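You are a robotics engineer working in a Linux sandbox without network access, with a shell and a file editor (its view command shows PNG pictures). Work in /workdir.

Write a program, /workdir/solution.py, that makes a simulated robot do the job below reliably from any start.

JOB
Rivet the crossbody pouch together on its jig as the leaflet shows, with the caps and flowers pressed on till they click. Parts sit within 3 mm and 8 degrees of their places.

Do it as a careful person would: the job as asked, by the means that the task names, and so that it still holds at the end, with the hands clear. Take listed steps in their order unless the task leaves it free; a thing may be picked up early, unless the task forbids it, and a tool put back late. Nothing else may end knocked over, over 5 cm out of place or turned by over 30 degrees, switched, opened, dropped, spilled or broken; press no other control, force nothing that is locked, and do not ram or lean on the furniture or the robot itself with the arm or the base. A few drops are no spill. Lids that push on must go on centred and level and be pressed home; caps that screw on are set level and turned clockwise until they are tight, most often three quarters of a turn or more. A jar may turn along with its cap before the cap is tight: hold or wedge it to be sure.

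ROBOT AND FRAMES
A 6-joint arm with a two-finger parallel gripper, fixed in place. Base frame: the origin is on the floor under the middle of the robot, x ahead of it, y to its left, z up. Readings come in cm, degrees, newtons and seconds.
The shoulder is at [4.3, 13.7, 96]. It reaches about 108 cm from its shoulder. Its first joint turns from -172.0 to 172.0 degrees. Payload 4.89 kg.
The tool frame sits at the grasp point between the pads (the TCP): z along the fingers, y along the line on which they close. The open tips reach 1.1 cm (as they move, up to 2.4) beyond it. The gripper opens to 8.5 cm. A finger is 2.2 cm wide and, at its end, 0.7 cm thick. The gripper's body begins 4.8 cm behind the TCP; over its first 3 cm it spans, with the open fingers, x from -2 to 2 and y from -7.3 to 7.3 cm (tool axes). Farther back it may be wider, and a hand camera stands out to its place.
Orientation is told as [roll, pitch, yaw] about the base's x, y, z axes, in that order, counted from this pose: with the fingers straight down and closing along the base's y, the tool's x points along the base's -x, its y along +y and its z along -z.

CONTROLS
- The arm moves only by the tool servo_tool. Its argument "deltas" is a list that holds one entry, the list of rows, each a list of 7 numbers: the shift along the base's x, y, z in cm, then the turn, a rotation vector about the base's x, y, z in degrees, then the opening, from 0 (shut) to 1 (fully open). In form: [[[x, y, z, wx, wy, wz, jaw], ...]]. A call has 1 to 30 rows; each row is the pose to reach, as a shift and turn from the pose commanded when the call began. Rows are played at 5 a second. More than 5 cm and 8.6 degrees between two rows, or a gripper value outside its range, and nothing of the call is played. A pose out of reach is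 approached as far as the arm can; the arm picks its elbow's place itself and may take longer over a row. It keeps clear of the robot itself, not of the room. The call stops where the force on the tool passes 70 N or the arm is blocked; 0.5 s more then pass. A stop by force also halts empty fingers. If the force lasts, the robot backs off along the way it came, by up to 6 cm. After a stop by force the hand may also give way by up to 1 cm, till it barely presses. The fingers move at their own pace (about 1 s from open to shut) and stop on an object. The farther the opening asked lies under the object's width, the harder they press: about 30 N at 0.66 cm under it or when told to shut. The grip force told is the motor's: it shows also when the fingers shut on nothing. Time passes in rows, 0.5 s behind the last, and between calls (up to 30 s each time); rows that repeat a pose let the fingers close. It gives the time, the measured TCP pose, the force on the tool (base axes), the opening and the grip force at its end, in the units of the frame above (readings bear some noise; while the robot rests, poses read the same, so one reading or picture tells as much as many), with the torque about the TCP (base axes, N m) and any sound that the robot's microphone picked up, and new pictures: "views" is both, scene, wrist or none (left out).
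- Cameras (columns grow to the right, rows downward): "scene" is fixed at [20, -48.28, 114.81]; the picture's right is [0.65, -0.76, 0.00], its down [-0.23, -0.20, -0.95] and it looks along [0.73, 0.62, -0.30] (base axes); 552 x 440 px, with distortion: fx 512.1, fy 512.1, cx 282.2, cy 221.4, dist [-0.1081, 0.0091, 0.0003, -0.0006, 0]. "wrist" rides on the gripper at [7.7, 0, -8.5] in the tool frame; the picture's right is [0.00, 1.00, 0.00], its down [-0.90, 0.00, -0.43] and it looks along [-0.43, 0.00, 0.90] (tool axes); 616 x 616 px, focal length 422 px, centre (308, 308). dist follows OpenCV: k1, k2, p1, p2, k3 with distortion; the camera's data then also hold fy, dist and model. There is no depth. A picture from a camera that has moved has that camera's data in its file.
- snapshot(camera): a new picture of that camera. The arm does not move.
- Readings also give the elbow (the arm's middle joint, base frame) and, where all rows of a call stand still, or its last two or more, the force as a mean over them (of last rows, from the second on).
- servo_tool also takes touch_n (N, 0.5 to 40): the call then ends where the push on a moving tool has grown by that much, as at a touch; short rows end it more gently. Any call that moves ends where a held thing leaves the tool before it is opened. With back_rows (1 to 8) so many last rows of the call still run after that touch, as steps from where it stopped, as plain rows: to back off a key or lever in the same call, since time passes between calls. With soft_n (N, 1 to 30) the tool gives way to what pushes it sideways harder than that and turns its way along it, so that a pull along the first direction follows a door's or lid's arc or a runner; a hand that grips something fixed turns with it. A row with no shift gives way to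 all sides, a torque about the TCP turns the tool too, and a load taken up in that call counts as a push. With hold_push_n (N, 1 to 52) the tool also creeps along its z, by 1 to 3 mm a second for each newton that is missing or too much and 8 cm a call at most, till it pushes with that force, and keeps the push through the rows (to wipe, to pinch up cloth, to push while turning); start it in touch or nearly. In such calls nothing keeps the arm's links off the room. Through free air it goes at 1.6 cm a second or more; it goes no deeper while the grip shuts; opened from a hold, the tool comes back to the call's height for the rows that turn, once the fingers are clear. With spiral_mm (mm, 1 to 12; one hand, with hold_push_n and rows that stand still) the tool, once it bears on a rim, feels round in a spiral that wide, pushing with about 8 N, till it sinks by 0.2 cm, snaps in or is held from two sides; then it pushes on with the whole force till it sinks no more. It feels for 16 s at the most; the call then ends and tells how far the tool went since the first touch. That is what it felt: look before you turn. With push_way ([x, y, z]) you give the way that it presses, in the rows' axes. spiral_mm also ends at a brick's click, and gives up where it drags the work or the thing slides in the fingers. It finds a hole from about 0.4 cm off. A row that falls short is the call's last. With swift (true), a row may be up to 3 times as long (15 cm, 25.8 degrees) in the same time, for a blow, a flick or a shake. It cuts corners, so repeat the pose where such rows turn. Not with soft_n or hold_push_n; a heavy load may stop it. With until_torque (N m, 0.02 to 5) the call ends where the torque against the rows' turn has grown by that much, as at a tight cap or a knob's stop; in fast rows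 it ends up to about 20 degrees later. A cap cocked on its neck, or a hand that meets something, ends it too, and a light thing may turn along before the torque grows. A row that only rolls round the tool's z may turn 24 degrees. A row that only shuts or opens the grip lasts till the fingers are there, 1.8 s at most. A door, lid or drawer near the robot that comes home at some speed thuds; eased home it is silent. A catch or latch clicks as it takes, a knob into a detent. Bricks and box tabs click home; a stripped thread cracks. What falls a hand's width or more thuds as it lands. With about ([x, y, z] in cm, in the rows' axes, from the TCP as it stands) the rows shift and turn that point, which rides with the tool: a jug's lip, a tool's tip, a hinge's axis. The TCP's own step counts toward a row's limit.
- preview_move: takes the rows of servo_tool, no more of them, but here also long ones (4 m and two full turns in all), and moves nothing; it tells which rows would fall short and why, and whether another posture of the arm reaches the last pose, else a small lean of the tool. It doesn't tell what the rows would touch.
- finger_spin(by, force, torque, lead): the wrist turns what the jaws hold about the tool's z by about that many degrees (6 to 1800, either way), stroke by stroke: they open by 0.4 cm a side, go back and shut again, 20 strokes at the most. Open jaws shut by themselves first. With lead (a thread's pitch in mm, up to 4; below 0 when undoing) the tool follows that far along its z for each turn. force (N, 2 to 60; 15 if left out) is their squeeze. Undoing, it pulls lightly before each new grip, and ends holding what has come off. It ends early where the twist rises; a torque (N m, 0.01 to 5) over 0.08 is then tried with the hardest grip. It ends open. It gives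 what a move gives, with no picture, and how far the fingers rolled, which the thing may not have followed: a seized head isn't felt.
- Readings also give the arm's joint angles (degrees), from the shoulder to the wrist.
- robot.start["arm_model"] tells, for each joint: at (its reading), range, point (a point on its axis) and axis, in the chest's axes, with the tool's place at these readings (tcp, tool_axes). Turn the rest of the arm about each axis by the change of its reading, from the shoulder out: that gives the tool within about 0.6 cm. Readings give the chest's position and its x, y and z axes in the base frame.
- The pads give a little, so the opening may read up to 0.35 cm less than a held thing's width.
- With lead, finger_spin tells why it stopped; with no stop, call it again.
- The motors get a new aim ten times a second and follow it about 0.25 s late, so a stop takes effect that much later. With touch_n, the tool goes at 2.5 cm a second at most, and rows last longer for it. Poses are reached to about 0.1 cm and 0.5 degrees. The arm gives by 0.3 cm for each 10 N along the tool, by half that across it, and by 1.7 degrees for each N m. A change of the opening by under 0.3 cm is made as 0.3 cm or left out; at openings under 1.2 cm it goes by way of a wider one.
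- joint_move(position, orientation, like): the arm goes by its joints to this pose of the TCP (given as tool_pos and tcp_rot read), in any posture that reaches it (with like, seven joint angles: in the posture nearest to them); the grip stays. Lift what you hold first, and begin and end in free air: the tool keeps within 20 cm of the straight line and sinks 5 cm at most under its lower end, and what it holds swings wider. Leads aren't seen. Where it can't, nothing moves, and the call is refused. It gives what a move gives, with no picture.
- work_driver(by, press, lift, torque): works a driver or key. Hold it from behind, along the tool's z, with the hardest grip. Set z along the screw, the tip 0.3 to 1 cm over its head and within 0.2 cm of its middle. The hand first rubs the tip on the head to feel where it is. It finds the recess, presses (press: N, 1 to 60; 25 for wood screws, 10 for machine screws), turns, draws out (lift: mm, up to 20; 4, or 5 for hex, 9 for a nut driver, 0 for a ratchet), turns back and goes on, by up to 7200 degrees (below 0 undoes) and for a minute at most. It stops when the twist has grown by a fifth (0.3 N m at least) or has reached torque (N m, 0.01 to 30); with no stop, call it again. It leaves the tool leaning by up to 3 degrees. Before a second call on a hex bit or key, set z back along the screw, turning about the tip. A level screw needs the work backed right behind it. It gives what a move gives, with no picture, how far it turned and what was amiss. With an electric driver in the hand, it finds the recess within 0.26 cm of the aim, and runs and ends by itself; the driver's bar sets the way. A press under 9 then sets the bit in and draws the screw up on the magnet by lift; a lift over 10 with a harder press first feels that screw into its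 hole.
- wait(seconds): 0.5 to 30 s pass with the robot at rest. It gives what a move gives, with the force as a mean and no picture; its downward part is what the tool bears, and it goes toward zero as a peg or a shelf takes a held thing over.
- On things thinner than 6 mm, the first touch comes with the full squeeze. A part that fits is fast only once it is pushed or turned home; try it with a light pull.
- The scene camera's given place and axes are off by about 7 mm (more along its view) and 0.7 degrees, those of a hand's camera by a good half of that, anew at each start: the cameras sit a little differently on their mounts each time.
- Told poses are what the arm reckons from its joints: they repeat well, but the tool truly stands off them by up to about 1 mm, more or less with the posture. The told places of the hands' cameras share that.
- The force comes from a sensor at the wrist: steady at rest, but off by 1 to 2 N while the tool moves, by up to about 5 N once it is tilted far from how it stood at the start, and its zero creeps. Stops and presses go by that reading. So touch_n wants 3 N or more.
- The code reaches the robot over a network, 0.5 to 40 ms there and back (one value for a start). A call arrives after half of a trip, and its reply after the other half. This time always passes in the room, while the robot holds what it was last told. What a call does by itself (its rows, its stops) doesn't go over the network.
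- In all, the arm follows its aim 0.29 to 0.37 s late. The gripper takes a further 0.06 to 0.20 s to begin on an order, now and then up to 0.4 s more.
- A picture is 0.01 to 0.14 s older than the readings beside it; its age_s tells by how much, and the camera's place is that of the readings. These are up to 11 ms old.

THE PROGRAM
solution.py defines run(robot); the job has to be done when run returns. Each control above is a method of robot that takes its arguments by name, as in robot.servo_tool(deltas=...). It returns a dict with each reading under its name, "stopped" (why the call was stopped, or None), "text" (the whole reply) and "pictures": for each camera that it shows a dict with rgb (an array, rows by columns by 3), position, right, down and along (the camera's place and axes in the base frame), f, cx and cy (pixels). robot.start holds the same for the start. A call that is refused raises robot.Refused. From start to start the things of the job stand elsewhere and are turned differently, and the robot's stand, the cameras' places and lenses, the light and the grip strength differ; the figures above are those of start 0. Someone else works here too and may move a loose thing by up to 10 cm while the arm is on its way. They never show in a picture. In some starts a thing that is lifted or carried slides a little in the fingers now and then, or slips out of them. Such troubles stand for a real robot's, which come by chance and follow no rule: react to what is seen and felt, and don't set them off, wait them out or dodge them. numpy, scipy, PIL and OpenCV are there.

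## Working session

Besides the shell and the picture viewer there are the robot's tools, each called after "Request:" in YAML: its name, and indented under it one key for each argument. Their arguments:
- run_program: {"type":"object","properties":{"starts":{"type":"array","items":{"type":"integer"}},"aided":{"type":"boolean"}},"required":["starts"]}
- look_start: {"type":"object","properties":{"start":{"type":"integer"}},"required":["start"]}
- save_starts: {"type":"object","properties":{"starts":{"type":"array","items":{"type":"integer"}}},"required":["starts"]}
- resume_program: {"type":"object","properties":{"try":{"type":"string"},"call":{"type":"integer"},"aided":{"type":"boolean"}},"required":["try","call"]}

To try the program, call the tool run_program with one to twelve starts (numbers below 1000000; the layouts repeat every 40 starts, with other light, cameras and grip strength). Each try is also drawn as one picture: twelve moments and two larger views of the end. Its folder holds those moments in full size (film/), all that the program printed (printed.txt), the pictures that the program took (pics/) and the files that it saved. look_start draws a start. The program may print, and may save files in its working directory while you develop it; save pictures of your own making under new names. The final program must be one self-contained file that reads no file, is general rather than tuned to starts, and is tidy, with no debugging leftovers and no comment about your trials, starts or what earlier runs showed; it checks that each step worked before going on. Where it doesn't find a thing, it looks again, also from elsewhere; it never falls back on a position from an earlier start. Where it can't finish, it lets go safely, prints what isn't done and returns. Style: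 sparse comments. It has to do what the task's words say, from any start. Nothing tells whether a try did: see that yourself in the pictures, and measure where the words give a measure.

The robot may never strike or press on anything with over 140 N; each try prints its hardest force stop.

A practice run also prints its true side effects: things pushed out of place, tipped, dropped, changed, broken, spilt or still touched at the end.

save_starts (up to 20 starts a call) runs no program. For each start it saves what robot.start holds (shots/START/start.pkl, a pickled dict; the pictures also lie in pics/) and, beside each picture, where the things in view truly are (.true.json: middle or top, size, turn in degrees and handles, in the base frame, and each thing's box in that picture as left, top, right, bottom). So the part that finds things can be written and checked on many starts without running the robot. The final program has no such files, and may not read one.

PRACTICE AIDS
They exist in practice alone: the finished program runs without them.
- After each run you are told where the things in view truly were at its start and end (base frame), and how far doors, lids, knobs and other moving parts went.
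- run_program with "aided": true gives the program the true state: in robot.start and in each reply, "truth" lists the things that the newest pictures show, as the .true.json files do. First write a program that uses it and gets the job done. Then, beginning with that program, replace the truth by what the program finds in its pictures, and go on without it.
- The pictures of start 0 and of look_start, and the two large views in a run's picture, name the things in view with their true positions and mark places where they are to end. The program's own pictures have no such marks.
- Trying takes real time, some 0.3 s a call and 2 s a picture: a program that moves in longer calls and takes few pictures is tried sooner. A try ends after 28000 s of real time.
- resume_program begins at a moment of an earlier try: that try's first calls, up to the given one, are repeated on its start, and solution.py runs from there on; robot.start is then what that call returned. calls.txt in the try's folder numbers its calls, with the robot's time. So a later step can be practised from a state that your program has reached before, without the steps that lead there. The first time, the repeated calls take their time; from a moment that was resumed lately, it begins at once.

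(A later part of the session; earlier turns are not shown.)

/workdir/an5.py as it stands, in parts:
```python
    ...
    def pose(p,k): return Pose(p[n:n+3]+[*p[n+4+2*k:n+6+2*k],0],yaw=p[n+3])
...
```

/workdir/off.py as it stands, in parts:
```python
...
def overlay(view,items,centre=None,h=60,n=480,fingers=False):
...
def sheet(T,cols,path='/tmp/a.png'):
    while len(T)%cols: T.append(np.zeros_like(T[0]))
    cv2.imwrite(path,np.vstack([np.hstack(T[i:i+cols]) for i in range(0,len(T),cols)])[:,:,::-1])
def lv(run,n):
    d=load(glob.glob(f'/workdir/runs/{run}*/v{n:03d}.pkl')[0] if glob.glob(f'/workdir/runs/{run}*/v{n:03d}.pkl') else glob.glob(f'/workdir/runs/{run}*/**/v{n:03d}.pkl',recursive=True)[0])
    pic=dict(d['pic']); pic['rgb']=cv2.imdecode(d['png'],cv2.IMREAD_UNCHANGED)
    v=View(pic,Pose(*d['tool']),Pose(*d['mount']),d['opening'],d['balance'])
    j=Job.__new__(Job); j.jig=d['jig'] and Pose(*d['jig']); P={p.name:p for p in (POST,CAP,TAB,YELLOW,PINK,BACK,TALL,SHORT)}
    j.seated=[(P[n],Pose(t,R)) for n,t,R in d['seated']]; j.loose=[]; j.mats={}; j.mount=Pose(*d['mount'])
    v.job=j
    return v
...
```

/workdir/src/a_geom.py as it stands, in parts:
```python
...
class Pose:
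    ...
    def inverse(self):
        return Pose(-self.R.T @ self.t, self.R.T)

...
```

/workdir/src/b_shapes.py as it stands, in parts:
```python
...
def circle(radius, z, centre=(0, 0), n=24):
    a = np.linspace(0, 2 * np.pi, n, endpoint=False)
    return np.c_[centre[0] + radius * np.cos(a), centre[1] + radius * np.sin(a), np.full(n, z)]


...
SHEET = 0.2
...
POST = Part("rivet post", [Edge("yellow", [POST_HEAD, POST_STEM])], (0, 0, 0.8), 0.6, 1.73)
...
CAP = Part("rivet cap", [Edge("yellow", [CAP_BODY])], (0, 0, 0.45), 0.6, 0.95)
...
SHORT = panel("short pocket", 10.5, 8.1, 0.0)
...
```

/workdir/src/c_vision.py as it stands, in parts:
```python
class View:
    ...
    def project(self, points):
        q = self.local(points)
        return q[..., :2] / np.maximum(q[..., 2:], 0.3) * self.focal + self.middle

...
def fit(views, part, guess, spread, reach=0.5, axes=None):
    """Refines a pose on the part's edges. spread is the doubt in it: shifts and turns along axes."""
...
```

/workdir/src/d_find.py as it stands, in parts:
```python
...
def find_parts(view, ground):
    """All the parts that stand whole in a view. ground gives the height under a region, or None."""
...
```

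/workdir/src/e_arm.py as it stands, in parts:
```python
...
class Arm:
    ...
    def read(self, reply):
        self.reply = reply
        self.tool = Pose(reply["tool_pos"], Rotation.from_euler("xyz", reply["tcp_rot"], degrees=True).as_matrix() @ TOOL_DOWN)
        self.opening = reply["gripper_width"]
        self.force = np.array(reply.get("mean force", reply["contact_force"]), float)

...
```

```bash
cd /workdir && cat src/d_find.py src/e_arm.py
```

```text
def find_jig(view):
    """The jig's pose from its two lilac rests, borne out by the red rings before them."""
    depth = view.camera.t[2] - 30
    lilac = (view["magenta"] > 0.06) & (view["blue"] > 0.04) & (view["white"] > 0.3)
    rests = [(p.mean(axis=0), len(p)) for p in view.blobs(lilac, depth, 2, 60)]
    best, most = None, 3.5
    for (a, size_a), (b, size_b) in itertools.permutations(rests, 2):
        z = view.camera.t[2] - 30 * 2 * REST_CENTRE[1] / apart(view.on_plane(a, depth), view.on_plane(b, depth))
        left, right = view.on_plane(a, z), view.on_plane(b, z)
        if not all(5 < n / view.scale(p) ** 2 < 18 for n, p in ((size_a, left), (size_b, right))):
            continue
        jig = Pose((left + right) / 2, yaw=heading(left - right) - 90) * Pose(-REST_CENTRE * [1, 0, 1])
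        near = np.vstack([circle(r, 0) for r in np.arange(0.3, 1.4, 0.1)])
        redness = [view.sample(view["red"], view.project(jig(s + near))) for s in SOCKETS]
        rings = sum(np.percentile(r, 93) - np.median(r) > 0.025 for r in redness)
        if rings > most:
            best, most = jig, rings
    return best


def overlap(view, found, pixels):
    """Intersection over union of a fitted silhouette and a region of the picture."""
    region = np.zeros(view.free.shape, np.uint8)
    region[pixels[:, 1], pixels[:, 0]] = 1
    cv2.drawContours(region, cv2.findContours(region, cv2.RETR_EXTERNAL, cv2.CHAIN_APPROX_SIMPLE)[0], -1, 1, -1)
    shape = view.draw(found.part.edges[0].pieces, found.pose) * np.uint8(view.free)
    return np.count_nonzero(shape & region) / max(np.count_nonzero(shape | region), 1)


def stood_at(view, part, pixels, z, yaw=0.0):
    middle = view.on_plane(pixels.mean(axis=0), z + 0.45 * part.height)
    return Pose([middle[0], middle[1], z], yaw=yaw)


def find_rivet(view, pixels, z):
    fits = [fit(view, part, stood_at(view, part, pixels, z), ROUND, 0.4) for part in (POST, CAP)]
    scores = [overlap(view, f, pixels) for f in fits]
    best = int(np.argmax([score + f.share for score, f in zip(scores, fits)]))
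    fits[best].score = scores  #DEV
    return fits[best] if scores[best] > 0.62 and fits[best].share > 0.55 else None


def find_flower(view, part, pixels, z):
    fits = [fit(view, part, stood_at(view, part, pixels, z, yaw), FLAT, 0.4) for yaw in (0, 20, -20)]
    best = max(fits, key=lambda f: f.share)
    return best if best.share > 0.6 and overlap(view, best, pixels) > 0.65 else None


def brass(view):
    """Where a view is more golden than the ground round about."""
    behind = cv2.morphologyEx(cv2.GaussianBlur(view["gold"], (0, 0), 2.0), cv2.MORPH_OPEN, np.ones((75, 75)))
    return view["gold"] > 0.21 + 0.55 * behind


def navy(view):
    return np.float32((view["blue"] > 0.0) & (view["light"] < 0.68))


def find_tab(view, pixels, z):
    """Searches round a piece of gold ring for the navy strap that belongs to it."""
    ring = np.vstack([RING_PATH[1:-1], (RING_PATH[1:-2] + RING_PATH[2:-1]) / 2])
    strap = box((-0.6, 0.7, 1.4, 2.0, 2.8), (-0.6, 0.6), (SHEET,))
    beside = np.vstack([box((0.0, 1.0), (-1.4, 1.4), (0,)), [(-1.3, 0, 0)]])
    middle = view.on_plane(pixels.mean(axis=0), z + 0.5) - UP * 0.5
    shifts = box(np.arange(-1.2, 1.3, 0.2), np.arange(-1.2, 1.3, 0.2), (0,))
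    gold, dark = cv2.GaussianBlur(np.float32(brass(view)), (0, 0), 1.0), navy(view)
    best, most = None, 1.1
    for yaw in range(0, 360, 8):
        pose = Pose(middle, yaw=yaw) * Pose((-4.0, 0, 0))
        score = sum(weight * view.sample(image, view.project(pose(points) + shifts[:, None])).mean(axis=1)
                    for weight, image, points in ((1, gold, ring), (1, dark, strap), (-0.3, dark, beside)))
        if score.max() > most:
            best, most = pose.shifted(shifts[np.argmax(score)]), score.max()
    found = best and fit(view, TAB, best, FLAT, 0.3)
    return found if found and found.share > 0.5 and found.shares[1] > 0.4 else None


def find_panel(view, pixels, z):
    """Tells a panel by the size of its white face; its knob shows which way it lies."""
    centre, size, angle = cv2.minAreaRect(np.float32(view.on_plane(pixels, z + SHEET)[:, :2]))
    fits = []
    for part, quarter in itertools.product(PANELS, range(4)):
        length, width = size[quarter % 2], size[1 - quarter % 2]
        if abs(width / 8.4 - 1) < 0.17 and abs(length / (part.length - 1.1) - 1) < 0.17:
            pose = Pose([*centre, z], yaw=angle + 90 * quarter) * Pose((0.45 - part.length / 2, 0, 0))
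            knob = view.sample(view["brown"], view.project(pose(part.centre + circle(0.4, 0))))
            if np.mean(knob > 0.2) > 0.3:
                fits.append(fit(view, part, pose, (1.0, 1.0, 0.3, 2.0, 2.0, 5.0), 0.9))
    best = max(fits, key=lambda f: f.share + f.shares[2], default=None)
    return best if best and best.share > 0.7 and best.shares[2] > 0.4 else None


def find_parts(view, ground):
    """All the parts that stand whole in a view. ground gives the height under a region, or None."""
    found = []

    def regions(mask, least, most):
        for pixels in view.blobs(cv2.morphologyEx(np.uint8(mask), cv2.MORPH_CLOSE, np.ones((3, 3))) > 0,
                                 ground(view, None), least, most):
            z = ground(view, pixels)
            if z is not None and not any(apart(view.on_plane(pixels.mean(axis=0), z + 0.5), f.place)
                                         < f.part.radius for f in found if f):
                yield pixels, z, len(pixels) / view.scale(view.on_plane(pixels.mean(axis=0), z)) ** 2

    for level in (0.45, 0.3, 0.6):
        found += [find_panel(view, pixels, z) for pixels, z, _ in regions(view["white"] > level, 25, 170)]
        found = [f for i, f in enumerate(found) if f and not any(g and apart(f.place, g.place) < 2 for g in found[:i])]
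    for pixels, z, _ in regions((view["magenta"] > 0.1) & (view["red"] > 0.12), 2.5, 12):
        found.append(find_flower(view, PINK, pixels, z))
    for pixels, z, area in regions(brass(view), 0.4, 12):
        if area > 3.5:
            found.append(find_flower(view, YELLOW, pixels, z))
        else:
            found.append(find_rivet(view, pixels, z) or find_tab(view, pixels, z))
    return [f for f in found if f]


class Unfinished(Exception):
    pass


class Dropped(Exception):
    pass


class Arm:
    """Moves the tool through poses and keeps the newest readings."""

    def __init__(self, robot):
        self.robot = robot
        self.read(robot.start)
        self.aim, self.jaw = self.tool, min(self.opening, FULL_OPENING)
        model = robot.start["arm_model"]
        points = np.array(model["point"]) + robot.start["chest position"]
        across, tool_z = np.array(model["axis"][1]), self.tool.R[:, 2]

        def gap(a, b):
            return np.linalg.norm(np.cross(a - b, across))

        self.base = points[0]
        self.stretch = gap(points[3], points[1]) + gap(points[4], points[3])
        self.hand = np.dot(self.tool.t - points[5], tool_z)
        wrist = self.tool.t - self.hand * tool_z
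        self.side, self.crank = np.dot(wrist - self.base, across), gap(wrist, points[4])

    def read(self, reply):
        self.reply = reply
        self.tool = Pose(reply["tool_pos"], Rotation.from_euler("xyz", reply["tcp_rot"], degrees=True).as_matrix() @ TOOL_DOWN)
        self.opening = reply["gripper_width"]
        self.force = np.array(reply.get("mean force", reply["contact_force"]), float)

    def bearing(self, pose):
        """Direction of the arm's plane with the tool at a pose."""
        wrist = pose.t - self.hand * pose.R[:, 2] - self.base
        return heading(wrist) - np.degrees(np.arcsin(np.clip(self.side / np.hypot(*wrist[:2]), -1, 1)))

    def slack(self, pose):
        """How much farther the arm could stretch with the tool at a pose."""
        across = turn([0, 0, self.bearing(pose)])[:, 1]
        crank = np.cross(pose.R[:, 2], across)
        end = pose.t - self.hand * pose.R[:, 2] - self.crank * crank / np.linalg.norm(crank) - self.side * across
        return self.stretch - np.linalg.norm(end - self.base)

    def wrist_turn(self, pose):
        return wrap(heading(pose.R[:, 1]) - 90 - self.bearing(pose))

    def reaches(self, pose, slack=0.4):
        return self.slack(pose) > slack and abs(self.wrist_turn(pose)) < 171

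    def drawn_in(self, pose):
        while self.slack(pose) < 0.8:
            pose = pose.shifted(turn([0, 0, self.bearing(pose)]) @ [-0.5, 0, 0])
        return pose

    def between(self, a, b, step):
        """Poses from a to b, turning the way round that the wrist allows."""
        swing = self.wrist_turn(b) + self.bearing(b) - self.wrist_turn(a) - self.bearing(a)
        rest = turn_of(turn([0, 0, -swing]) @ b.R @ a.R.T)
        count = int(np.ceil(max(np.linalg.norm(b.t - a.t) / step, (abs(swing) + np.linalg.norm(rest)) / 7.5, 1e-3)))
        return [Pose(a.t + (b.t - a.t) * s, turn([0, 0, swing * s]) @ turn(rest * s) @ a.R)
                for s in np.arange(1, count + 1) / count]

    def play(self, poses, opening=None, look=False, **options):
        """Plays poses as rows. Returns whether the last one was reached without a stop."""
        self.jaw = self.jaw if opening is None else opening
        for first in range(0, len(poses), 28):
            rows = np.round([[*(p.t - self.aim.t), *turn_of(p.R @ self.aim.R.T), self.jaw / FULL_OPENING]
                             for p in poses[first:first + 28]], 2)
            views = "wrist" if look and first + 28 >= len(poses) else "none"
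            self.read(self.robot.servo_tool(deltas=[rows.tolist()], views=views, **options))
            log_call(self, None)  #DEV
            if self.reply["stopped"] or "out of reach" in self.reply["text"]:
                self.aim = self.tool
                if "left the tool" in self.reply["text"]:
                    raise Dropped
                return False
            self.aim = Pose(self.aim.t + rows[-1, :3], turn(rows[-1, 3:6]) @ self.aim.R)
        return True

    def move(self, *way, step=4.0, **options):
        poses = []
        for pose in way:
            poses += self.between(poses[-1] if poses else self.aim, pose, step)
        reached = self.play(poses + poses[-1:], **options)
        if reached and np.linalg.norm(self.tool.t - self.aim.t) < 0.15:
            drift = turn(0.25 * turn_of(self.tool.R @ self.aim.R.T))
            self.aim = Pose(self.aim.t + 0.25 * (self.tool.t - self.aim.t), drift @ self.aim.R)
        return reached

    def settle(self, pose, points, within):
        """Comes to a pose afresh until these points, which ride with the tool, read as in place."""
        for attempt in range(7):
            miss = self.tool(points) - pose(points)
            if np.hypot(miss[:, 0], miss[:, 1]).max() < within * (1 + attempt / 8) and np.abs(miss[:, 2]).max() < 0.2:
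                return
            aside = pose.shifted(turn([0, 0, 100 * attempt]) @ [0.2, 0.15, 0.1])
            if np.ptp(miss, axis=0).max() > within / 2:
                aside = aside.turned(turn([0, 0, 1.5 * (-1) ** attempt]), aside.t)
            self.move(aside, aside, pose, step=1.0)

    def grip(self, opening):
        self.play([self.aim] * 3, opening)
```

```bash
cd /workdir && cat src/f_job.py
```

```text
LEAN = 18.0
CARRY = 2.3
PROBES = np.vstack([np.zeros(3), circle(0.11, 0, n=6)[[3, 0, 2, 5, 4, 1]], circle(0.21, 0, n=10)])


class Grip:
    """Where the pads take a part: low is the height of their lowest corner, ahead how far the
    part's grip point lies beyond that corner, gape the opening before and after."""

    def __init__(self, point, low, ahead, width, gape):
        self.point, self.low, self.ahead, self.width, self.gape = np.array([*point, 0.0]), low, ahead, width, gape

    def tool(self, pose, yaw, lean):
        R = leaning(yaw, lean)
        corner = pose(self.point) + UP * self.low - turn([0, 0, yaw]) @ [self.ahead, 0, 0]
        return Pose(corner - R @ [PAD_HALF, 0, tip_reach(self.width)], R)


GRIPS = {POST: Grip((0, 0), 0.5, 0.5, 0.48, 2.0), CAP: Grip((0, 0), 0.13, 0.45, 1.18, 2.3),
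         YELLOW: Grip((0, 0), 0.3, 0.6, 2.75, 3.9), PINK: Grip((0, 0), 0.3, 0.6, 2.75, 3.9),
         TAB: Grip((2.85, 0), 0.33, 0.45, 1.05, 1.45),
         **{p: Grip(p.centre[:2], 0.32, 0.45, 1.58, 3.0) for p in PANELS}}


class Job:
    def __init__(self, robot):
        self.arm = Arm(robot)
        picture = robot.start["pictures"]["wrist"]
        told = Pose(picture["position"], self.axes(picture))
        self.told_mount = self.mount = self.arm.tool.inverse() * told
        self.balance = np.ones(3)
        self.jig = None
        self.loose = []
        self.seated = []
        self.mats = {}

    @staticmethod
    def axes(picture):
        return Rotation.from_matrix(np.c_[picture["right"], picture["down"], picture["along"]]).as_matrix()

    def view(self):
        arm = self.arm
        picture = arm.reply["pictures"].get("wrist") or arm.robot.snapshot(camera="wrist")["pictures"]["wrist"]
        tool = Pose(arm.tool.t, self.axes(picture) @ self.told_mount.R.T)
        view = View(picture, tool, self.mount, arm.opening, self.balance)
        log_view(self, view)  #DEV
        return view

    def travel(self, goal, hang=0.3, step=4.0, **options):
        """Rises clear of the work, crosses on the robot's side of both ends, and comes down at goal."""
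        start, way = self.arm.aim, []

        def clear(pose):
            tip = pose([[x, 0, tip_reach(1.3)] for x in (-PAD_HALF, PAD_HALF)])[:, 2].min()
            return pose.raised(max(0.0, self.jig.t[2] + CARRY + hang - tip))

        way.append(clear(start))
        if abs(goal.t[1] - start.t[1]) > 14 and abs(goal.t[0] - start.t[0]) > 4:
            near, far = sorted((clear(start), clear(goal)), key=lambda p: p.t[0])
            way.append(self.arm.drawn_in(Pose([near.t[0] + 2, 0.8 * far.t[1] + 0.2 * near.t[1], far.t[2]], far.R)))
        way += [clear(goal), goal]
        way = [p for p, q in zip(way, [start] + way) if p is goal or np.linalg.norm(p.t - q.t) > 0.05]
        if not self.arm.move(*way, step=step, **options):
            raise Unfinished("the arm was stopped on its way")

    def look_at(self, point, height, yaw=0.0, lean=15.0, slope=30.0):
        """A view of a point from height above it, along a line that slopes this far from plumb."""
        R = leaning(yaw, lean)
        camera = point + turn([0, 0, yaw]) @ [-height * np.tan(np.radians(slope)), 0, height]
        self.travel(self.arm.drawn_in(Pose(camera - R @ self.mount.t, R)), opening=FULL_OPENING, look=True)
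        return self.view()

    def locate_jig(self):
        arm = self.arm
        level = max(arm.tool.t[2], arm.base[2] + 8)
        for ahead, left in ((62, 15), (62, -10), (62, 40), (48, 15), (48, -20), (48, 45), (62, 5), (62, 28)):
            arm.move(Pose([arm.base[0] + ahead, left, level], leaning(0, 12)), opening=FULL_OPENING, look=True)
            self.jig = find_jig(self.view())
            if self.jig and self.calibrate():
                return
        raise Unfinished("the jig was not found")

    def calibrate(self):
        """Solves for the camera's mount and the jig's pose from the socket rings, seen from several sides."""
        sights = []
        for u, height, yaw, lean, slope in ((6.5, 17, 0, 12, 30), (5, 16, 65, 14, 33), (5, 16, -65, 14, 33),
                                            (6.5, 13, 0, 32, 48), (5, 14, 0, 0, 20)):
            view = self.look_at(self.jig([u, 0, 0]), height, yaw, lean, slope)
            if not sights:
                plate = view.project(self.jig(box(np.arange(2, 12), np.arange(-2.5, 3), (0,))))
                grey = np.array([np.median(view.sample(c, plate)) for c in cv2.split(view.rgb)])
                self.balance = grey.mean() / grey
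                view = self.view()
            for pixel in find_rings(view, self.jig.t[2]):
                gaps = [apart(self.jig(s), view.on_plane(pixel, self.jig.t[2])) for s in SOCKETS]
                if min(gaps) < 1.9:
                    sights.append((view, SOCKETS[np.argmin(gaps)], pixel))
        if len(sights) < 14:
            return False

        def solved(x):
            return self.told_mount * Pose(x[:3], turn(x[3:6])), Pose(x[6:9], yaw=x[9])

        def misses(x):
            mount, jig = solved(x)
            for view, _, _ in sights:
                view.camera = view.tool * mount
            gaps = [(view.on_plane(pixel, jig.t[2]) - jig(socket))[:2] for view, socket, pixel in sights]
            return np.r_[np.concatenate(gaps), 0.02 * x[:6]]

        result = least_squares(misses, np.r_[np.zeros(6), self.jig.t, self.jig.yaw], loss="soft_l1", f_scale=0.03)
        print("calib", len(sights), result.x, result.fun.std(), self.balance)  #DEV
        if np.median(np.abs(result.fun)) > 0.05:
            return False
        self.mount, self.jig = solved(result.x)
        return True

    def ground(self, view, pixels):
        """Height of what a region of the picture stands on, or None where no part can be."""
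        top = self.jig.t[2]
        if pixels is None:
            return top - MAT_UNDER_JIG
        u, v, _ = self.jig.inverse()(view.on_plane(pixels.mean(axis=0), top + 0.5))
        if u > JIG_PLATE[1] + 1:
            return None
        if u > JIG_PLATE[0] and abs(v) < JIG_PLATE[2]:
            return top + SHEET * sum(part in PANELS and abs(v) < 5.2 and -0.9 < u < part.length for part, _ in self.seated)
        spot = view.on_plane(pixels.mean(axis=0), top - 0.5)
        around = view.project(spot + np.vstack([circle(r, -0.4) for r in ((2, 3) if len(pixels) < 3000 else (7, 8))]))
        wood = np.mean(view.sample(view["brown"], around) > 0.15)
        green = np.mean(view.sample(view["green"], around) > 0.04)
        return top - (TABLE_UNDER_JIG if wood > 0.5 and green < 0.15 else MAT_UNDER_JIG)

    def note(self, view):
        """Updates what lies loose from a view."""
        found = [f for f in find_parts(view, self.ground)
                 if not any(f.part in (part, CAP) and apart(f.place, pose(part.centre)) < 0.6 or
                            f.part is POST and part is CAP and apart(f.place, pose.t) < 1 for part, pose in self.seated)]

        def in_view(f):
            return view.sample(view.free, view.project(f.place + circle(f.part.radius + 0.5, 0))).min() > 0.99

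        self.loose = found + [f for f in self.loose if not in_view(f)
                              and not any(g.part is f.part and apart(f.place, g.place) < 1.5 for g in found)]
        print("note", [(f.part.name[:1] + f.part.name.split()[1][:2], *np.round(f.place[:2], 1).tolist()) for f in found])  #DEV

    def survey(self, side):
        """Looks over the tray on one side of the jig."""
        view = self.look_at(self.mats.get(side, self.jig([1, 29 * side, -1])), 22, slope=38)
        mats = list(view.blobs(view["green"] > 0.04, self.jig.t[2] - MAT_UNDER_JIG, 60, 1000))
        if mats:
            spots = view.on_plane(np.vstack(mats), self.jig.t[2] - MAT_UNDER_JIG)
            spots = spots[np.sign(self.jig.inverse()(spots)[:, 1]) == side]
            if len(spots):
                self.mats[side] = np.array([*cv2.minAreaRect(np.float32(spots[:, :2]))[0], spots[0, 2]])
        self.note(view)

    def search(self, part):
        """Yields the loose parts of a kind, looking farther afield whenever none is known."""
        home = 1 if part in (BACK, TALL) else -1
        looks = [functools.partial(self.survey, side) for side in (home, home, -home)]
        looks += [lambda u=u, v=v: self.note(self.look_at(self.jig([u, v * home, -1]), 22))
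                  for u, v in ((7, 0), (-5, 14), (9, 18), (-5, 38), (9, 38), (-6, -6), (-5, -20), (9, -20))]
        for look in [None] + looks:
            if look:
                look()
            while any(f.part is part for f in self.loose):
                yield [f for f in self.loose if f.part is part]

    def plan(self, found, seat):
        """Tool poses that take a part and seat it with one grip, leaning no more than the reach needs."""
        part, grip, arm = found.part, GRIPS[found.part], self.arm
        period = 60.0 if part in STUDS else 360.0
        swing = 0.0 if part in (POST, CAP) else wrap(found.pose.yaw - seat.yaw, period)
        pose = Pose(found.pose.t, yaw=seat.yaw + swing) if part not in PANELS else found.pose
        yaws = (0, 12, 24) if part in PANELS else (0,)
        for slack, lean, yaw in itertools.product((0.9, 0.4, 0.1), np.arange(LEAN, 48, 2.0), yaws):
            place = grip.tool(seat, self.jig.yaw + yaw, lean)
            pick = pose * seat.inverse() * place
            if all(arm.reaches(p.raised(up), slack) for p in (pick, place) for up in (0, 3)):
                return pick, pose
        return None

    def take(self, part, seat):
        """Picks up a part of a kind; returns its pose in the tool's frame."""
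        arm, grip = self.arm, GRIPS[part]
        for _, candidates in zip(range(8), self.search(part)):
            plans = [(f, self.plan(f, seat)) for f in candidates]
            found, plan = max(plans, key=lambda p: arm.slack(p[1][0]) if p[1] else -1)
            self.loose.remove(found)
            if not plan:
                continue
            self.travel(plan[0].raised(3.0), opening=grip.gape, look=True)
            view = self.view()
            spread = ROUND if part in (POST, CAP) else (0.5, 0.5, 0.05, 0.5, 0.5, 3) if part in PANELS else FLAT
            close = fit(view, part, found.pose, spread, 0.5)
            log_fit("close", close, found.pose)  #DEV
            plan = close.share > 0.6 and self.plan(close, seat)
            if not plan:
                self.loose = [f for f in self.loose if f.part is not part]
                continue
            pick, pose = plan
            arm.move(pick.raised(1.0), pick, step=0.5, touch_n=6)
            arm.grip(grip.width - 0.0 if part in STUDS else 0.0)
            held = arm.tool.inverse() * pose
            held.t[1] -= held(grip.point)[1]
            print("grip", part.name, arm.opening, arm.tool.t - pick.t, arm.force, "lean", round(np.degrees(np.arccos(-pick.R[2, 2]))), arm.reply["joint angles"][3])  #DEV
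            if abs(arm.opening - grip.width) < 0.3:
                arm.move(arm.aim.raised(1.5), step=0.6, look=True)
                self.in_hand(part, held)  #DEV
                return held
            arm.grip(grip.gape)
            self.loose = [f for f in self.loose if f.part is not part]
        raise Unfinished(f"no {part.name} could be found and picked up")

    def in_hand(self, part, held):
        view = self.view()
        spread = (0.15, 0.1, 0.08, 1.0, 1.0, 2.0) if part in PANELS else (0.15, 0.04, 0.03, 0.5, 1.0, 1.0)
        found = fit(view, part, view.tool * held, spread, 0.3, turn([0, 0, heading(view.tool.R[:, 1]) - 90]))
        log_fit("hand", found, view.tool * held)  #DEV
        return view.tool.inverse() * found.pose, view

    def bring(self, part, seat, hover):
        """Takes a part and carries it to hover over its seat. Returns its pose in the tool's frame."""
        held = self.take(part, seat)
        self.travel((seat * held.inverse()).raised(hover), hang=GRIPS[part].low, step=2.5, look=True)
        return self.in_hand(part, held)[0]

    def lower(self, part, held, seat, entry, home=0.0):
        """Lowers the held part from the height where it meets its seat, feeling about if it is in the way."""
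        arm = self.arm
        points = held(getattr(part, "holes", np.zeros((1, 3))))
        for offset in PROBES:
            goal = (seat * held.inverse()).shifted(offset)
            arm.move(goal.raised(entry + 0.2), step=0.4)
            arm.settle(goal.raised(entry + 0.2), points, 0.04 if part is POST else 0.07)
            miss = arm.tool.t - goal.t  #DEV
            depth = max(entry - 0.45, home)
            arm.move(arm.aim.raised(depth - entry - 0.25), step=0.15)
            print("  probe", offset, miss, arm.tool.t - goal.t, turn_of(arm.tool.R @ goal.R.T), arm.force)  #DEV
            if arm.tool.t[2] - goal.t[2] < depth + 0.08:
                if depth > home:
                    arm.move(arm.aim.raised(home - depth + 0.05), step=0.2, touch_n=7)
                return goal
        return goal

    def let_go(self, part):
        self.arm.grip(min(GRIPS[part].width + 0.9, GRIPS[part].gape))
        self.arm.move(self.arm.aim.raised(2.5), step=0.8, look=True)

    def lay(self, part, seat, entry):
        arm = self.arm
        goal = self.lower(part, self.bring(part, seat, entry + 0.7), seat, entry)
        print("laid", part.name, arm.tool.t - goal.t, turn_of(arm.tool.R @ goal.R.T), arm.force)  #DEV
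        self.let_go(part)
        view = self.view()
        log_fit("after", fit(view, part, seat, (0.2, 0.2, 0.02, 8, 8, 0.1) if part is POST else (0.2, 0.2, 0.2, 2, 2, 2), 0.3), seat)  #DEV
        self.seated.append((part, seat))

    def press(self, part, seat, entry):
        arm = self.arm
        held = self.bring(part, seat, entry + 0.7)
        goal = seat * held.inverse()
        arm.move(goal.raised(entry + 0.2), step=0.4)
        arm.settle(goal.raised(entry + 0.2), held(np.zeros((1, 3))), 0.05)
        for i in range(22):
            arm.play([arm.aim.raised(-0.15)] * 2)
            print("  press", part.name, round(arm.aim.t[2] - goal.t[2], 2), arm.tool.t - goal.t, arm.force, arm.opening)
            if arm.force[2] > 30:
                break
        arm.move(arm.aim.raised(arm.tool.t[2] - arm.aim.t[2]))
        self.let_go(part)
        log_fit("after", fit(self.view(), part, seat, (0.03, 0.03, 0.3, 1, 1, 5), 0.3), seat)  #DEV
        self.seated.append((part, seat))

    def steps(self):
        for socket in SOCKETS:
            yield self.lay, POST, self.jig * Pose(socket - UP * SOCKET_DEPTH), SOCKET_DEPTH
        for layer, part in enumerate(PANELS):
            yield self.lay, part, self.jig.raised(layer * SHEET), 1.43 - layer * SHEET
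        for socket in SOCKETS[:2]:
            yield self.lay, TAB, self.jig * Pose(socket + UP * 2 * SHEET, yaw=90 * np.sign(socket[1])), 1.03
        for socket in SOCKETS:
            yield self.press, CAP, self.jig * Pose(socket + UP * 3 * SHEET), 0.83
        for part, stud in STUDS.items():
            yield self.press, part, self.jig * Pose(stud + UP * 2 * SHEET), 0.83

    def work(self):
        if not self.jig:
            self.locate_jig()
        for action, *step in list(self.steps())[len(self.seated):]:
            log_state(self)  #DEV
            for _ in range(4):
                try:
                    action(*step)
                    break
                except Dropped:
                    spot = self.arm.tool.t
                    print("DROPPED", step[0].name, spot)  #DEV
                    self.loose = [f for f in self.loose if f.part is not step[0]]
                    self.note(self.look_at(np.r_[spot[:2], self.jig.t[2]], 16, slope=38))
        self.look_at(self.jig([8, 0, 0]), 17)


def run(robot):
    job = Job(robot) if 'RESUME' not in globals() else resume_job(robot)
    try:
        job.work()
    except Unfinished as reason:
        print("Not done:", reason)
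```

```bash
cd /workdir && cat /tmp/x1.py; ls runs/018_start1; cat runs/018_start1/printed.txt | head -50; ls shots/1 shots/1/pics; cat shots/1/pics/*wrist.true.json | head -c 5000
```

```text
def work(self):
    self.locate_jig()
    for u,v,h in ((-1,-21,11),(5,-21,11),(9,-21,11),(-6,-33,11),(4,-36,14),(2,22,15),(2,36,15)):
        for yaw,lean,slope in ((0,18,43),(70,18,43),(-70,18,43),(0,0,10))+(((170,10,40),) if u<0 else ()):
            self.look_at(self.jig([u,v,-.9]),h,yaw,lean,slope); print(_n[0],u,v,yaw)
Job.work=work
calls.txt
film
film.png
pics
printed.txt
solution.py
v001.pkl
v002.pkl
v003.pkl
v004.pkl
v005.pkl
v006.pkl
v007.pkl
v008.pkl
v009.pkl
v010.pkl
v011.pkl
v012.pkl
v013.pkl
v014.pkl
v015.pkl
v016.pkl
v017.pkl
v018.pkl
v019.pkl
v020.pkl
v021.pkl
v022.pkl
v023.pkl
v024.pkl
v025.pkl
v026.pkl
v027.pkl
v028.pkl
v029.pkl
v030.pkl
v031.pkl
v032.pkl
v033.pkl
v034.pkl
v035.pkl
v036.pkl
v037.pkl
calib 24 [-0.03  0.15  0.07  0.37 -0.33  0.08 75.3   6.58 76.39 -0.33] 0.008021857025508743 [0.99 1.   1.01]
8 -1 -21 0
9 -1 -21 70
10 -1 -21 -70
11 -1 -21 0
12 -1 -21 170
13 5 -21 0
14 5 -21 70
15 5 -21 -70
16 5 -21 0
17 9 -21 0
18 9 -21 70
19 9 -21 -70
20 9 -21 0
21 -6 -33 0
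22 -6 -33 70
23 -6 -33 -70
24 -6 -33 0
25 -6 -33 170
26 4 -36 0
27 4 -36 70
28 4 -36 -70
29 4 -36 0
30 2 22 0
31 2 22 70
32 2 22 -70
33 2 22 0
34 2 36 0
35 2 36 70
36 2 36 -70
37 2 36 0
shots/1:
pics
start.pkl

shots/1/pics:
000_scene.json
000_scene.png
000_scene.true.json
000_wrist.json
000_wrist.png
000_wrist.true.json
{"time_s": 0.0, "things": [{"name": "rivet post", "centre": [70.2, -10.7, 76.3], "size": [1.2, 1.2, 1.7], "yaw": -90.0, "tilt": 0, "foot_top_z": [75.5, 77.2], "box": [590, 400, 607, 416]}, {"name": "rivet post", "centre": [70.2, -14.9, 76.3], "size": [1.2, 1.2, 1.7], "yaw": -90.0, "tilt": 0, "foot_top_z": [75.5, 77.2], "box": [549, 400, 565, 416]}, {"name": "rivet post", "centre": [70.2, -19.1, 76.3], "size": [1.2, 1.2, 1.7], "yaw": -90.0, "tilt": 0, "foot_top_z": [75.5, 77.2], "box": [511, 400, 521, 408]}, {"name": "rivet post", "centre": [74.4, -10.7, 76.3], "size": [1.2, 1.2, 1.7], "yaw": -90.0, "tilt": 0, "foot_top_z": [75.5, 77.2], "box": [579, 432, 595, 448]}, {"name": "back panel", "centre": [77.9, 42.3, 76.2], "size": [10.4, 19.2, 1.3], "yaw": -93.0, "tilt": 0, "foot_top_z": [75.5, 76.8]}, {"name": "tall pocket", "centre": [76.7, 28.3, 76.2], "size": [10.4, 15.4, 1.3], "yaw": -93.0, "tilt": 0, "foot_top_z": [75.5, 76.8]}, {"name": "short pocket", "centre": [81.9, -30.0, 76.2], "size": [10.4, 11.4, 1.3], "yaw": -90.0, "tilt": 0, "foot_top_z": [75.5, 76.8], "box": [351, 448, 450, 522]}, {"name": "strap tab", "centre": [71.2, -26.1, 76.0], "size": [5.9, 3.1, 1.1], "yaw": -90.0, "tilt": 0, "foot_top_z": [75.5, 76.5], "box": [419, 403, 467, 426]}, {"name": "strap tab", "centre": [71.2, -33.1, 76.0], "size": [5.9, 3.1, 1.1], "yaw": -90.0, "tilt": 0, "foot_top_z": [75.5, 76.5], "box": [351, 403, 407, 426]}, {"name": "rivet cap", "centre": [78.6, -10.7,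 76.0], "size": [1.2, 1.2, 1.0], "yaw": -90.0, "tilt": 0, "foot_top_z": [75.5, 76.4], "box": [571, 461, 583, 474]}, {"name": "felt flower", "centre": [86.5, -11.5, 76.1], "size": [3.0, 3.0, 1.2], "yaw": -90.0, "tilt": 0, "foot_top_z": [75.5, 76.7]}, {"name": "felt flower", "centre": [86.5, -17.5, 76.1], "size": [3.0, 3.0, 1.2], "yaw": -90.0, "tilt": 0, "foot_top_z": [75.5, 76.7], "box": [487, 515, 497, 529]}, {"name": "rivet tray", "centre": [78.0, -22.5, 75.6], "size": [30.0, 22.0, 1.3], "yaw": -90.0, "tilt": 0, "foot_top_z": [75.0, 76.3], "box": [332, 377, 616, 534]}]}
```

View /workdir/start0/pics/000_scene.png

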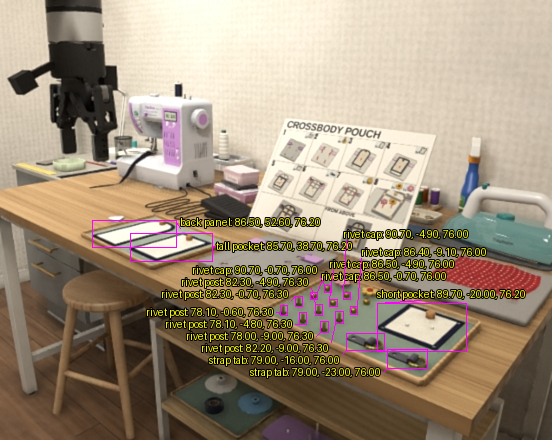

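```bash
cd /workdir && cat > /tmp/m1.py <<'E'
exec(open('/workdir/off.py').read())
for run in ('018_start1','018_start2'):
    print(run)
    for grp in ((8,9,10,11,12),(13,14,15,16),(17,18,19,20),(21,22,23,24,25),(26,27,28,29),(30,31,32,33),(34,35,36,37)):
        vs=[lv(run,n) for n in grp]; j=vs[0].job
        for f in find_parts(vs[0],j.ground):
            sp=(0.5,0.5,0.5,.02,.02,0.02) if f.part in (POST,CAP) else (0.5,.5,.5,.02,.02,8)
            g=fit(vs,f.part,f.pose,sp,0.3)
            print(grp[0],f.part.name,j.jig.inverse()(g.pose.t),round(g.pose.yaw-j.jig.yaw,1),g.shares[:4],g.counts[:4],g.bias[:4])
E
python3 /tmp/m1.py
```

```text
018_start1
8 pink flower [ 11.264 -18.037  -0.906] 0.0 [0.979] [373] [-0.451]
8 rivet post [ -4.983 -25.626  -0.963] 0.3 [0.914] [430] [0.286]
8 rivet post [ -4.986 -21.424  -0.941] 0.3 [0.9] [441] [0.369]
8 rivet post [ -4.987 -17.236  -0.926] 0.3 [0.94] [451] [0.322]
8 rivet post [ -0.787 -25.624  -0.963] 0.3 [0.919] [483] [0.324]
8 rivet post [ -0.794 -21.428  -0.948] 0.3 [0.895] [458] [0.31]
8 rivet post [ -0.802 -17.242  -0.936] 0.3 [0.947] [475] [0.252]
8 rivet cap [  3.389 -25.633  -0.877] 0.3 [0.863] [437] [0.048]
8 rivet cap [  3.387 -21.444  -0.868] 0.3 [0.873] [417] [0.029]
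8 rivet cap [  3.388 -17.252  -0.867] 0.3 [0.918] [425] [-0.02]
8 rivet cap [  7.573 -25.642  -0.881] 0.3 [0.774] [305] [0.124]
8 rivet cap [  7.589 -21.452  -0.879] 0.3 [0.896] [404] [0.135]
8 rivet cap [  7.572 -17.247  -0.884] 0.3 [0.924] [393] [-0.229]
8 yellow flower [ 11.262 -24.019  -0.907] 0.1 [0.975] [356] [-0.448]
13 pink flower [ 11.305 -17.992  -0.916] 0.0 [0.987] [684] [-0.523]
13 rivet post [ -0.778 -25.599  -0.965] 0.3 [0.994] [311] [0.301]
13 rivet post [ -0.775 -21.405  -0.96 ] 0.3 [0.958] [307] [0.355]
13 rivet post [ -0.773 -17.207  -0.959] 0.3 [0.965] [318] [0.423]
13 rivet cap [  3.427 -25.59   -0.885] 0.3 [0.91] [388] [-0.034]
13 rivet cap [  3.424 -21.391  -0.878] 0.3 [0.849] [364] [0.093]
13 rivet cap [  3.419 -17.197  -0.848] 0.3 [0.797] [384] [0.231]
13 rivet cap [  7.633 -25.593  -0.906] 0.3 [0.932] [338] [0.146]
13 rivet cap [  7.64  -21.393  -0.893] 0.3 [0.84] [324] [-0.005]
13 rivet cap [  7.617 -17.199  -0.865] 0.3 [0.875] [335] [0.123]
13 yellow flower [ 11.304 -23.996  -0.933] -0.0 [0.912] [679] [-0.441]
17 pink flower [ 11.304 -17.977  -0.923] 0.1 [0.945] [824] [-0.671]
17 rivet cap [  3.42  -25.595  -0.881] 0.3 [0.828] [297] [0.071]
17 rivet cap [  3.421 -21.391  -0.898] 0.3 [0.769] [290] [0.27]
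17 rivet cap [  3.417 -17.19   -0.868] 0.3 [0.86] [301] [0.127]
17 rivet cap [  7.631 -25.57   -0.897] 0.3 [0.865] [385] [-0.028]
17 rivet cap [  7.622 -21.37   -0.882] 0.3 [0.757] [362] [0.003]
17 rivet cap [  7.611 -17.184  -0.862] 0.3 [0.703] [381] [-0.055]
17 yellow flower [ 11.319 -23.971  -0.973] -0.1 [0.837] [816] [-0.542]
21 short pocket [  1.996 -36.568  -0.855] 0.0 [0.924 0.952 0.873 0.875] [ 860 1013  166   16] [-0.265 -0.466 -0.696  0.138]
21 rivet post [ -4.911 -25.686  -0.947] 0.3 [0.85] [474] [0.318]
21 strap tab [ -3.903 -37.564  -0.88 ] -90.1 [0.69  0.847 0.489] [1010  550  180] [-0.121 -0.3    0.037]
21 strap tab [ -3.9   -30.56   -0.868] -89.9 [0.757 0.839 0.528] [969 690 176] [-0.142 -0.51  -0.064]
21 rivet post [ -0.702 -21.451  -0.938] 0.3 [0.98] [149] [0.148]
21 rivet cap [  3.485 -25.669  -0.879] 0.3 [1.] [91] [-0.021]
21 rivet cap [  7.756 -25.636  -0.935] 0.3 [0.987] [76] [-0.165]
26 short pocket [  2.005 -36.513  -0.859] 0.0 [0.912 0.962 0.634 0.887] [1637 1985  328   62] [-0.473 -0.879 -0.557  0.129]
26 strap tab [ -3.881 -37.512  -0.874] -89.9 [0.742 0.87  0.794] [547 415 102] [-0.098 -0.408  0.028]
26 strap tab [ -3.884 -30.514  -0.868] -89.9 [0.673 0.934 0.566] [556 381 106] [-0.095 -0.228  0.142]
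26 rivet post [ -0.702 -25.635  -0.914] 0.3 [1.] [196] [0.222]
26 rivet cap [  3.497 -25.638  -0.838] 0.3 [0.968] [217] [-0.142]
26 rivet cap [  7.688 -25.627  -0.847] 0.3 [0.867] [256] [-0.051]
26 rivet cap [  7.708 -21.429  -0.854] 0.3 [0.979] [96] [-0.11]
26 rivet cap [ 11.195 -23.071  -0.917] 0.3 [0.544] [68] [0.041]
30 tall pocket [-5.508 22.145 -0.848] -3.1 [0.965 0.941 0.834 0.919] [1645 1818  314   62] [-0.332 -0.249 -0.488 -0.147]
34 back panel [-6.316 36.201 -0.849] -3.1 [0.948 0.926 0.642 0.875] [1616 1800  299   56] [-0.408 -0.634 -0.502  0.083]
018_start2
8 pink flower [ 11.321 -16.965  -0.986] -3.3 [0.9] [310] [-0.329]
8 rivet post [ -5.454 -23.614  -0.948] -0.1 [0.973] [403] [0.269]
8 rivet post [ -5.218 -19.431  -0.952] -0.1 [0.957] [419] [0.308]
8 rivet post [ -4.982 -15.246  -0.96 ] -0.1 [0.887] [453] [0.283]
8 rivet post [ -1.262 -23.848  -0.948] -0.1 [0.855] [469] [0.296]
8 rivet post [ -1.031 -19.665  -0.957] -0.1 [0.844] [462] [0.301]
8 rivet post [ -0.789 -15.483  -0.966] -0.1 [0.863] [475] [0.281]
8 rivet cap [  2.913 -24.085  -0.857] -0.1 [0.829] [426] [-0.037]
8 rivet cap [  3.15  -19.896  -0.863] -0.1 [0.832] [416] [0.096]
8 rivet cap [  3.39  -15.717  -0.871] -0.1 [0.882] [434] [0.211]
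8 rivet cap [  7.094 -24.324  -0.872] -0.1 [0.868] [423] [-0.037]
8 rivet cap [  7.334 -20.123  -0.864] -0.1 [0.761] [406] [0.231]
8 rivet cap [  7.558 -15.944  -0.874] -0.1 [0.856] [306] [0.067]
8 yellow flower [ 10.891 -22.963  -0.926] -3.6 [0.909] [450] [-0.458]
13 pink flower [ 11.249 -16.984  -0.942] -3.1 [0.964] [658] [-0.39]
13 rivet post [ -1.257 -23.874  -0.959] -0.1 [0.972] [322] [0.256]
13 rivet post [ -1.023 -19.69   -0.96 ] -0.1 [1.] [311] [0.359]
13 rivet post [ -0.796 -15.502  -0.945] -0.1 [0.953] [316] [0.333]
13 rivet cap [  2.943 -24.134  -0.831] -0.1 [0.638] [389] [0.219]
13 rivet cap [  3.171 -19.948  -0.883] -0.1 [0.889] [371] [0.239]
13 rivet cap [  3.407 -15.752  -0.883] -0.1 [0.876] [396] [0.079]
13 rivet cap [  7.136 -24.359  -0.871] -0.1 [0.858] [338] [0.031]
13 rivet cap [  7.371 -20.166  -0.889] -0.1 [0.85] [327] [0.038]
13 rivet cap [  7.598 -15.983  -0.898] -0.1 [0.945] [343] [0.18]
13 yellow flower [ 10.881 -22.974  -0.92 ] -3.2 [0.945] [713] [-0.519]
17 pink flower [ 11.265 -16.981  -0.978] -3.4 [0.911] [830] [-0.345]
17 rivet cap [  2.919 -24.135  -0.865] -0.1 [0.702] [305] [-0.06]
17 rivet cap [  3.157 -19.925  -0.893] -0.1 [0.816] [293] [-0.02]
17 rivet cap [  3.38  -15.745  -0.9  ] -0.1 [0.852] [311] [0.151]
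17 rivet cap [  7.132 -24.381  -0.831] -0.1 [0.612] [384] [0.097]
17 rivet cap [  7.369 -20.186  -0.915] -0.1 [0.792] [365] [0.392]
17 rivet cap [  7.595 -15.971  -0.901] -0.1 [0.817] [388] [0.111]
17 yellow flower [ 10.915 -22.99   -0.956] -3.2 [0.851] [825] [-0.448]
21 short pocket [  0.797 -34.911  -0.876] -3.2 [0.965 0.961 0.694 0.783] [1181 1298  245   23] [-0.567 -0.759 -0.399  0.122]
21 strap tab [ -5.149 -35.56   -0.889] -93.1 [0.716 0.862 0.495] [1028  777  184] [-0.167 -0.379 -0.014]
21 strap tab [ -4.756 -28.583  -0.896] -93.2 [0.83  0.889 0.703] [992 704 182] [-0.16  -0.27   0.055]
21 rivet post [ -5.48  -23.64   -0.979] -0.1 [0.997] [354] [0.215]
21 rivet post [ -1.282 -23.866  -0.993] -0.1 [0.96] [227] [0.225]
21 rivet post [ -1.066 -19.685  -0.971] -0.1 [0.989] [90] [-0.06]
21 rivet cap [  3.162 -19.868  -0.94 ] -0.1 [1.] [82] [-0.024]
21 rivet cap [  7.22  -24.292  -0.997] -0.1 [1.] [33] [-0.131]
21 rivet cap [  7.581 -15.939  -0.943] -0.1 [0.85] [60] [-0.06]
26 short pocket [  0.806 -34.921  -0.867] -3.2 [0.999 0.954 0.537 0.953] [1689 1993  335   64] [-0.418 -0.697 -0.581  0.223]
26 strap tab [ -5.139 -35.574  -0.896] -93.2 [0.676 0.888 0.602] [571 428 108] [-0.046 -0.101  0.16 ]
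26 strap tab [ -4.753 -28.571  -0.901] -93.1 [0.733 0.916 0.717] [596 427 120] [-0.054 -0.198  0.081]
26 rivet cap [  2.911 -24.109  -0.876] -0.1 [0.967] [153] [0.058]
26 rivet cap [  7.126 -24.324  -0.893] -0.1 [0.916] [214] [0.133]
26 yellow flower [ 10.872 -22.942  -0.94 ] -3.0 [0.97] [203] [-0.17]
30 back panel [-5.986 34.997 -0.841] 1.4 [0.995 0.986 0.6   0.   ] [741 851 110   0] [-0.249 -0.523 -0.495  0.   ]
30 tall pocket [-4.155 21.036 -0.857] 1.4 [0.937 0.963 0.906 0.862] [1662 1838  308   58] [-0.467 -0.38  -0.442 -0.07 ]
34 back panel [-5.958 35.004 -0.868] 1.4 [0.999 0.974 0.614 1.   ] [1620 1805  298   55] [-0.357 -0.606 -0.478  0.017]
```

```bash
cd /workdir && cat > /tmp/m2.py <<'E'
exec(open('/workdir/off.py').read())
T=[]
for run in ('018_start1','018_start2'):
    vs=[lv(run,n) for n in (26,27,28,29)]; j=vs[0].job
    f=[f for f in find_parts(vs[0],j.ground) if f.part is SHORT][0]
    g=fit(vs,f.part,f.pose,(0.5,.5,.5,.02,.02,8),0.3)
    for v in vs:
        T.append(overlay(v,[],g.pose([4,0,.3]),80,400))
sheet(T,4)
E
python3 /tmp/m2.py
```

```text
(no output)
```

View /tmp/a.png

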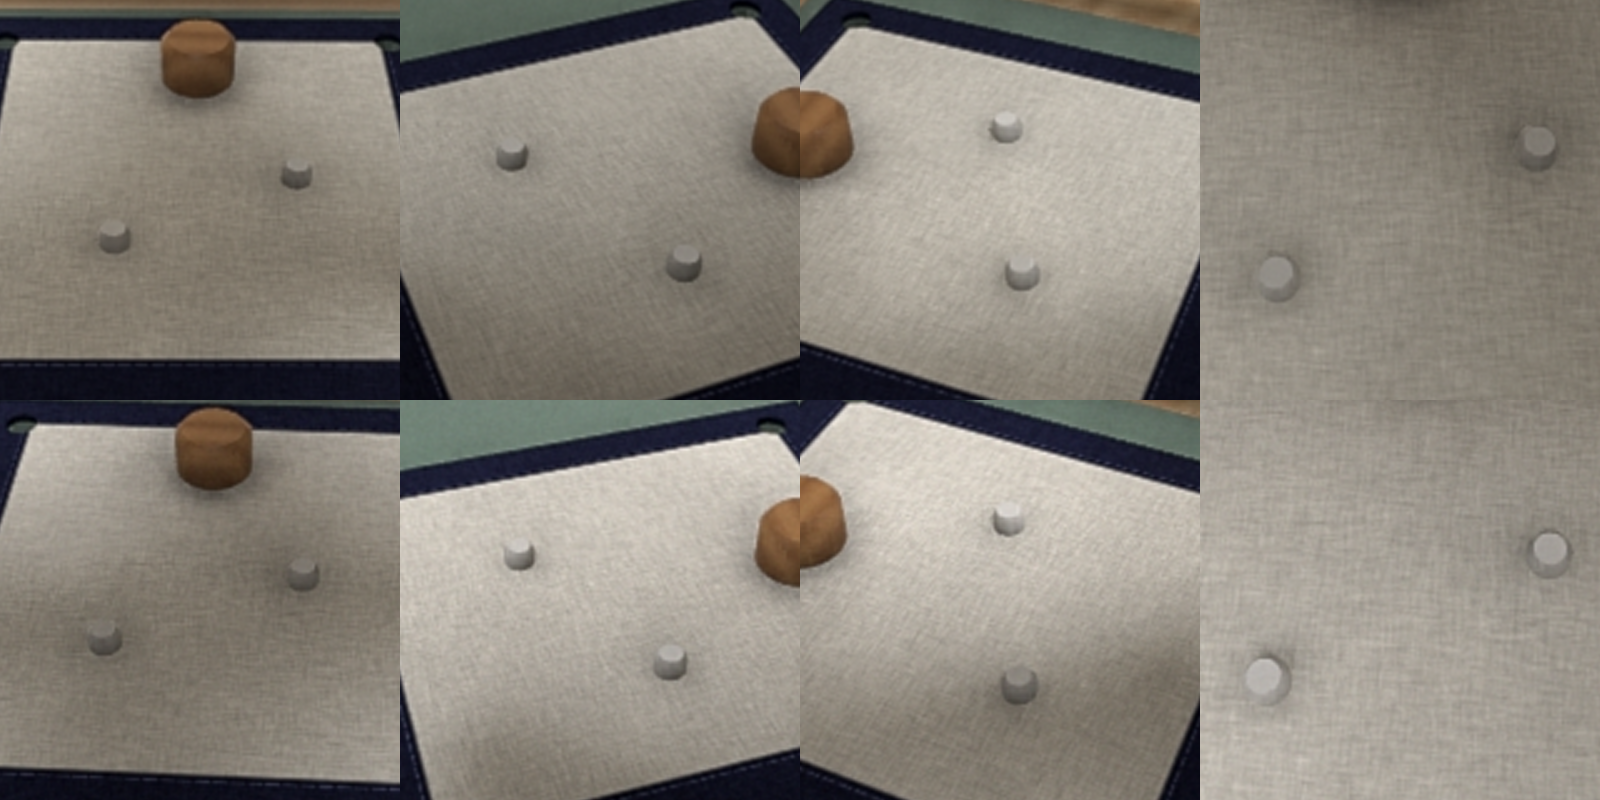

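```bash
cd /workdir && cat > /tmp/m2.py <<'E'
exec(open('/workdir/off.py').read())
T=[]
for run in ('018_start1','018_start2'):
    vs=[lv(run,n) for n in (26,27,28,29)]; j=vs[0].job
    f=[f for f in find_parts(vs[0],j.ground) if f.part is SHORT][0]
    g=fit(vs,f.part,f.pose,(0.5,.5,.5,.02,.02,8),0.3)
    for c in ((4.7,-1.9),(2.9,1.6)):
      for v in vs:
        g1=fit(v,f.part,g.pose,(0.5,.5,.01,.02,.02,8),0.2)
        a=np.linspace(.9,-.9,200); U,V=np.meshgrid(a,a,indexing='ij')
        P=np.stack([U+c[0],V+c[1],np.full_like(U,SHEET)],-1)
        px=np.float32(v.project(g1.pose(P)))
        im=cv2.remap(np.asarray(v.picture['rgb']),px,None,cv2.INTER_CUBIC).astype(float)
        im=np.uint8(np.clip((im-im.mean())*2.5+150,0,255)).copy()
        cv2.circle(im,(100,100),int(.3/.009),(255,0,0),1); cv2.circle(im,(100,100),1,(255,0,0),1)
        T.append(im)
sheet(T,8)
E
python3 /tmp/m2.py
```

```text
(no output)
```

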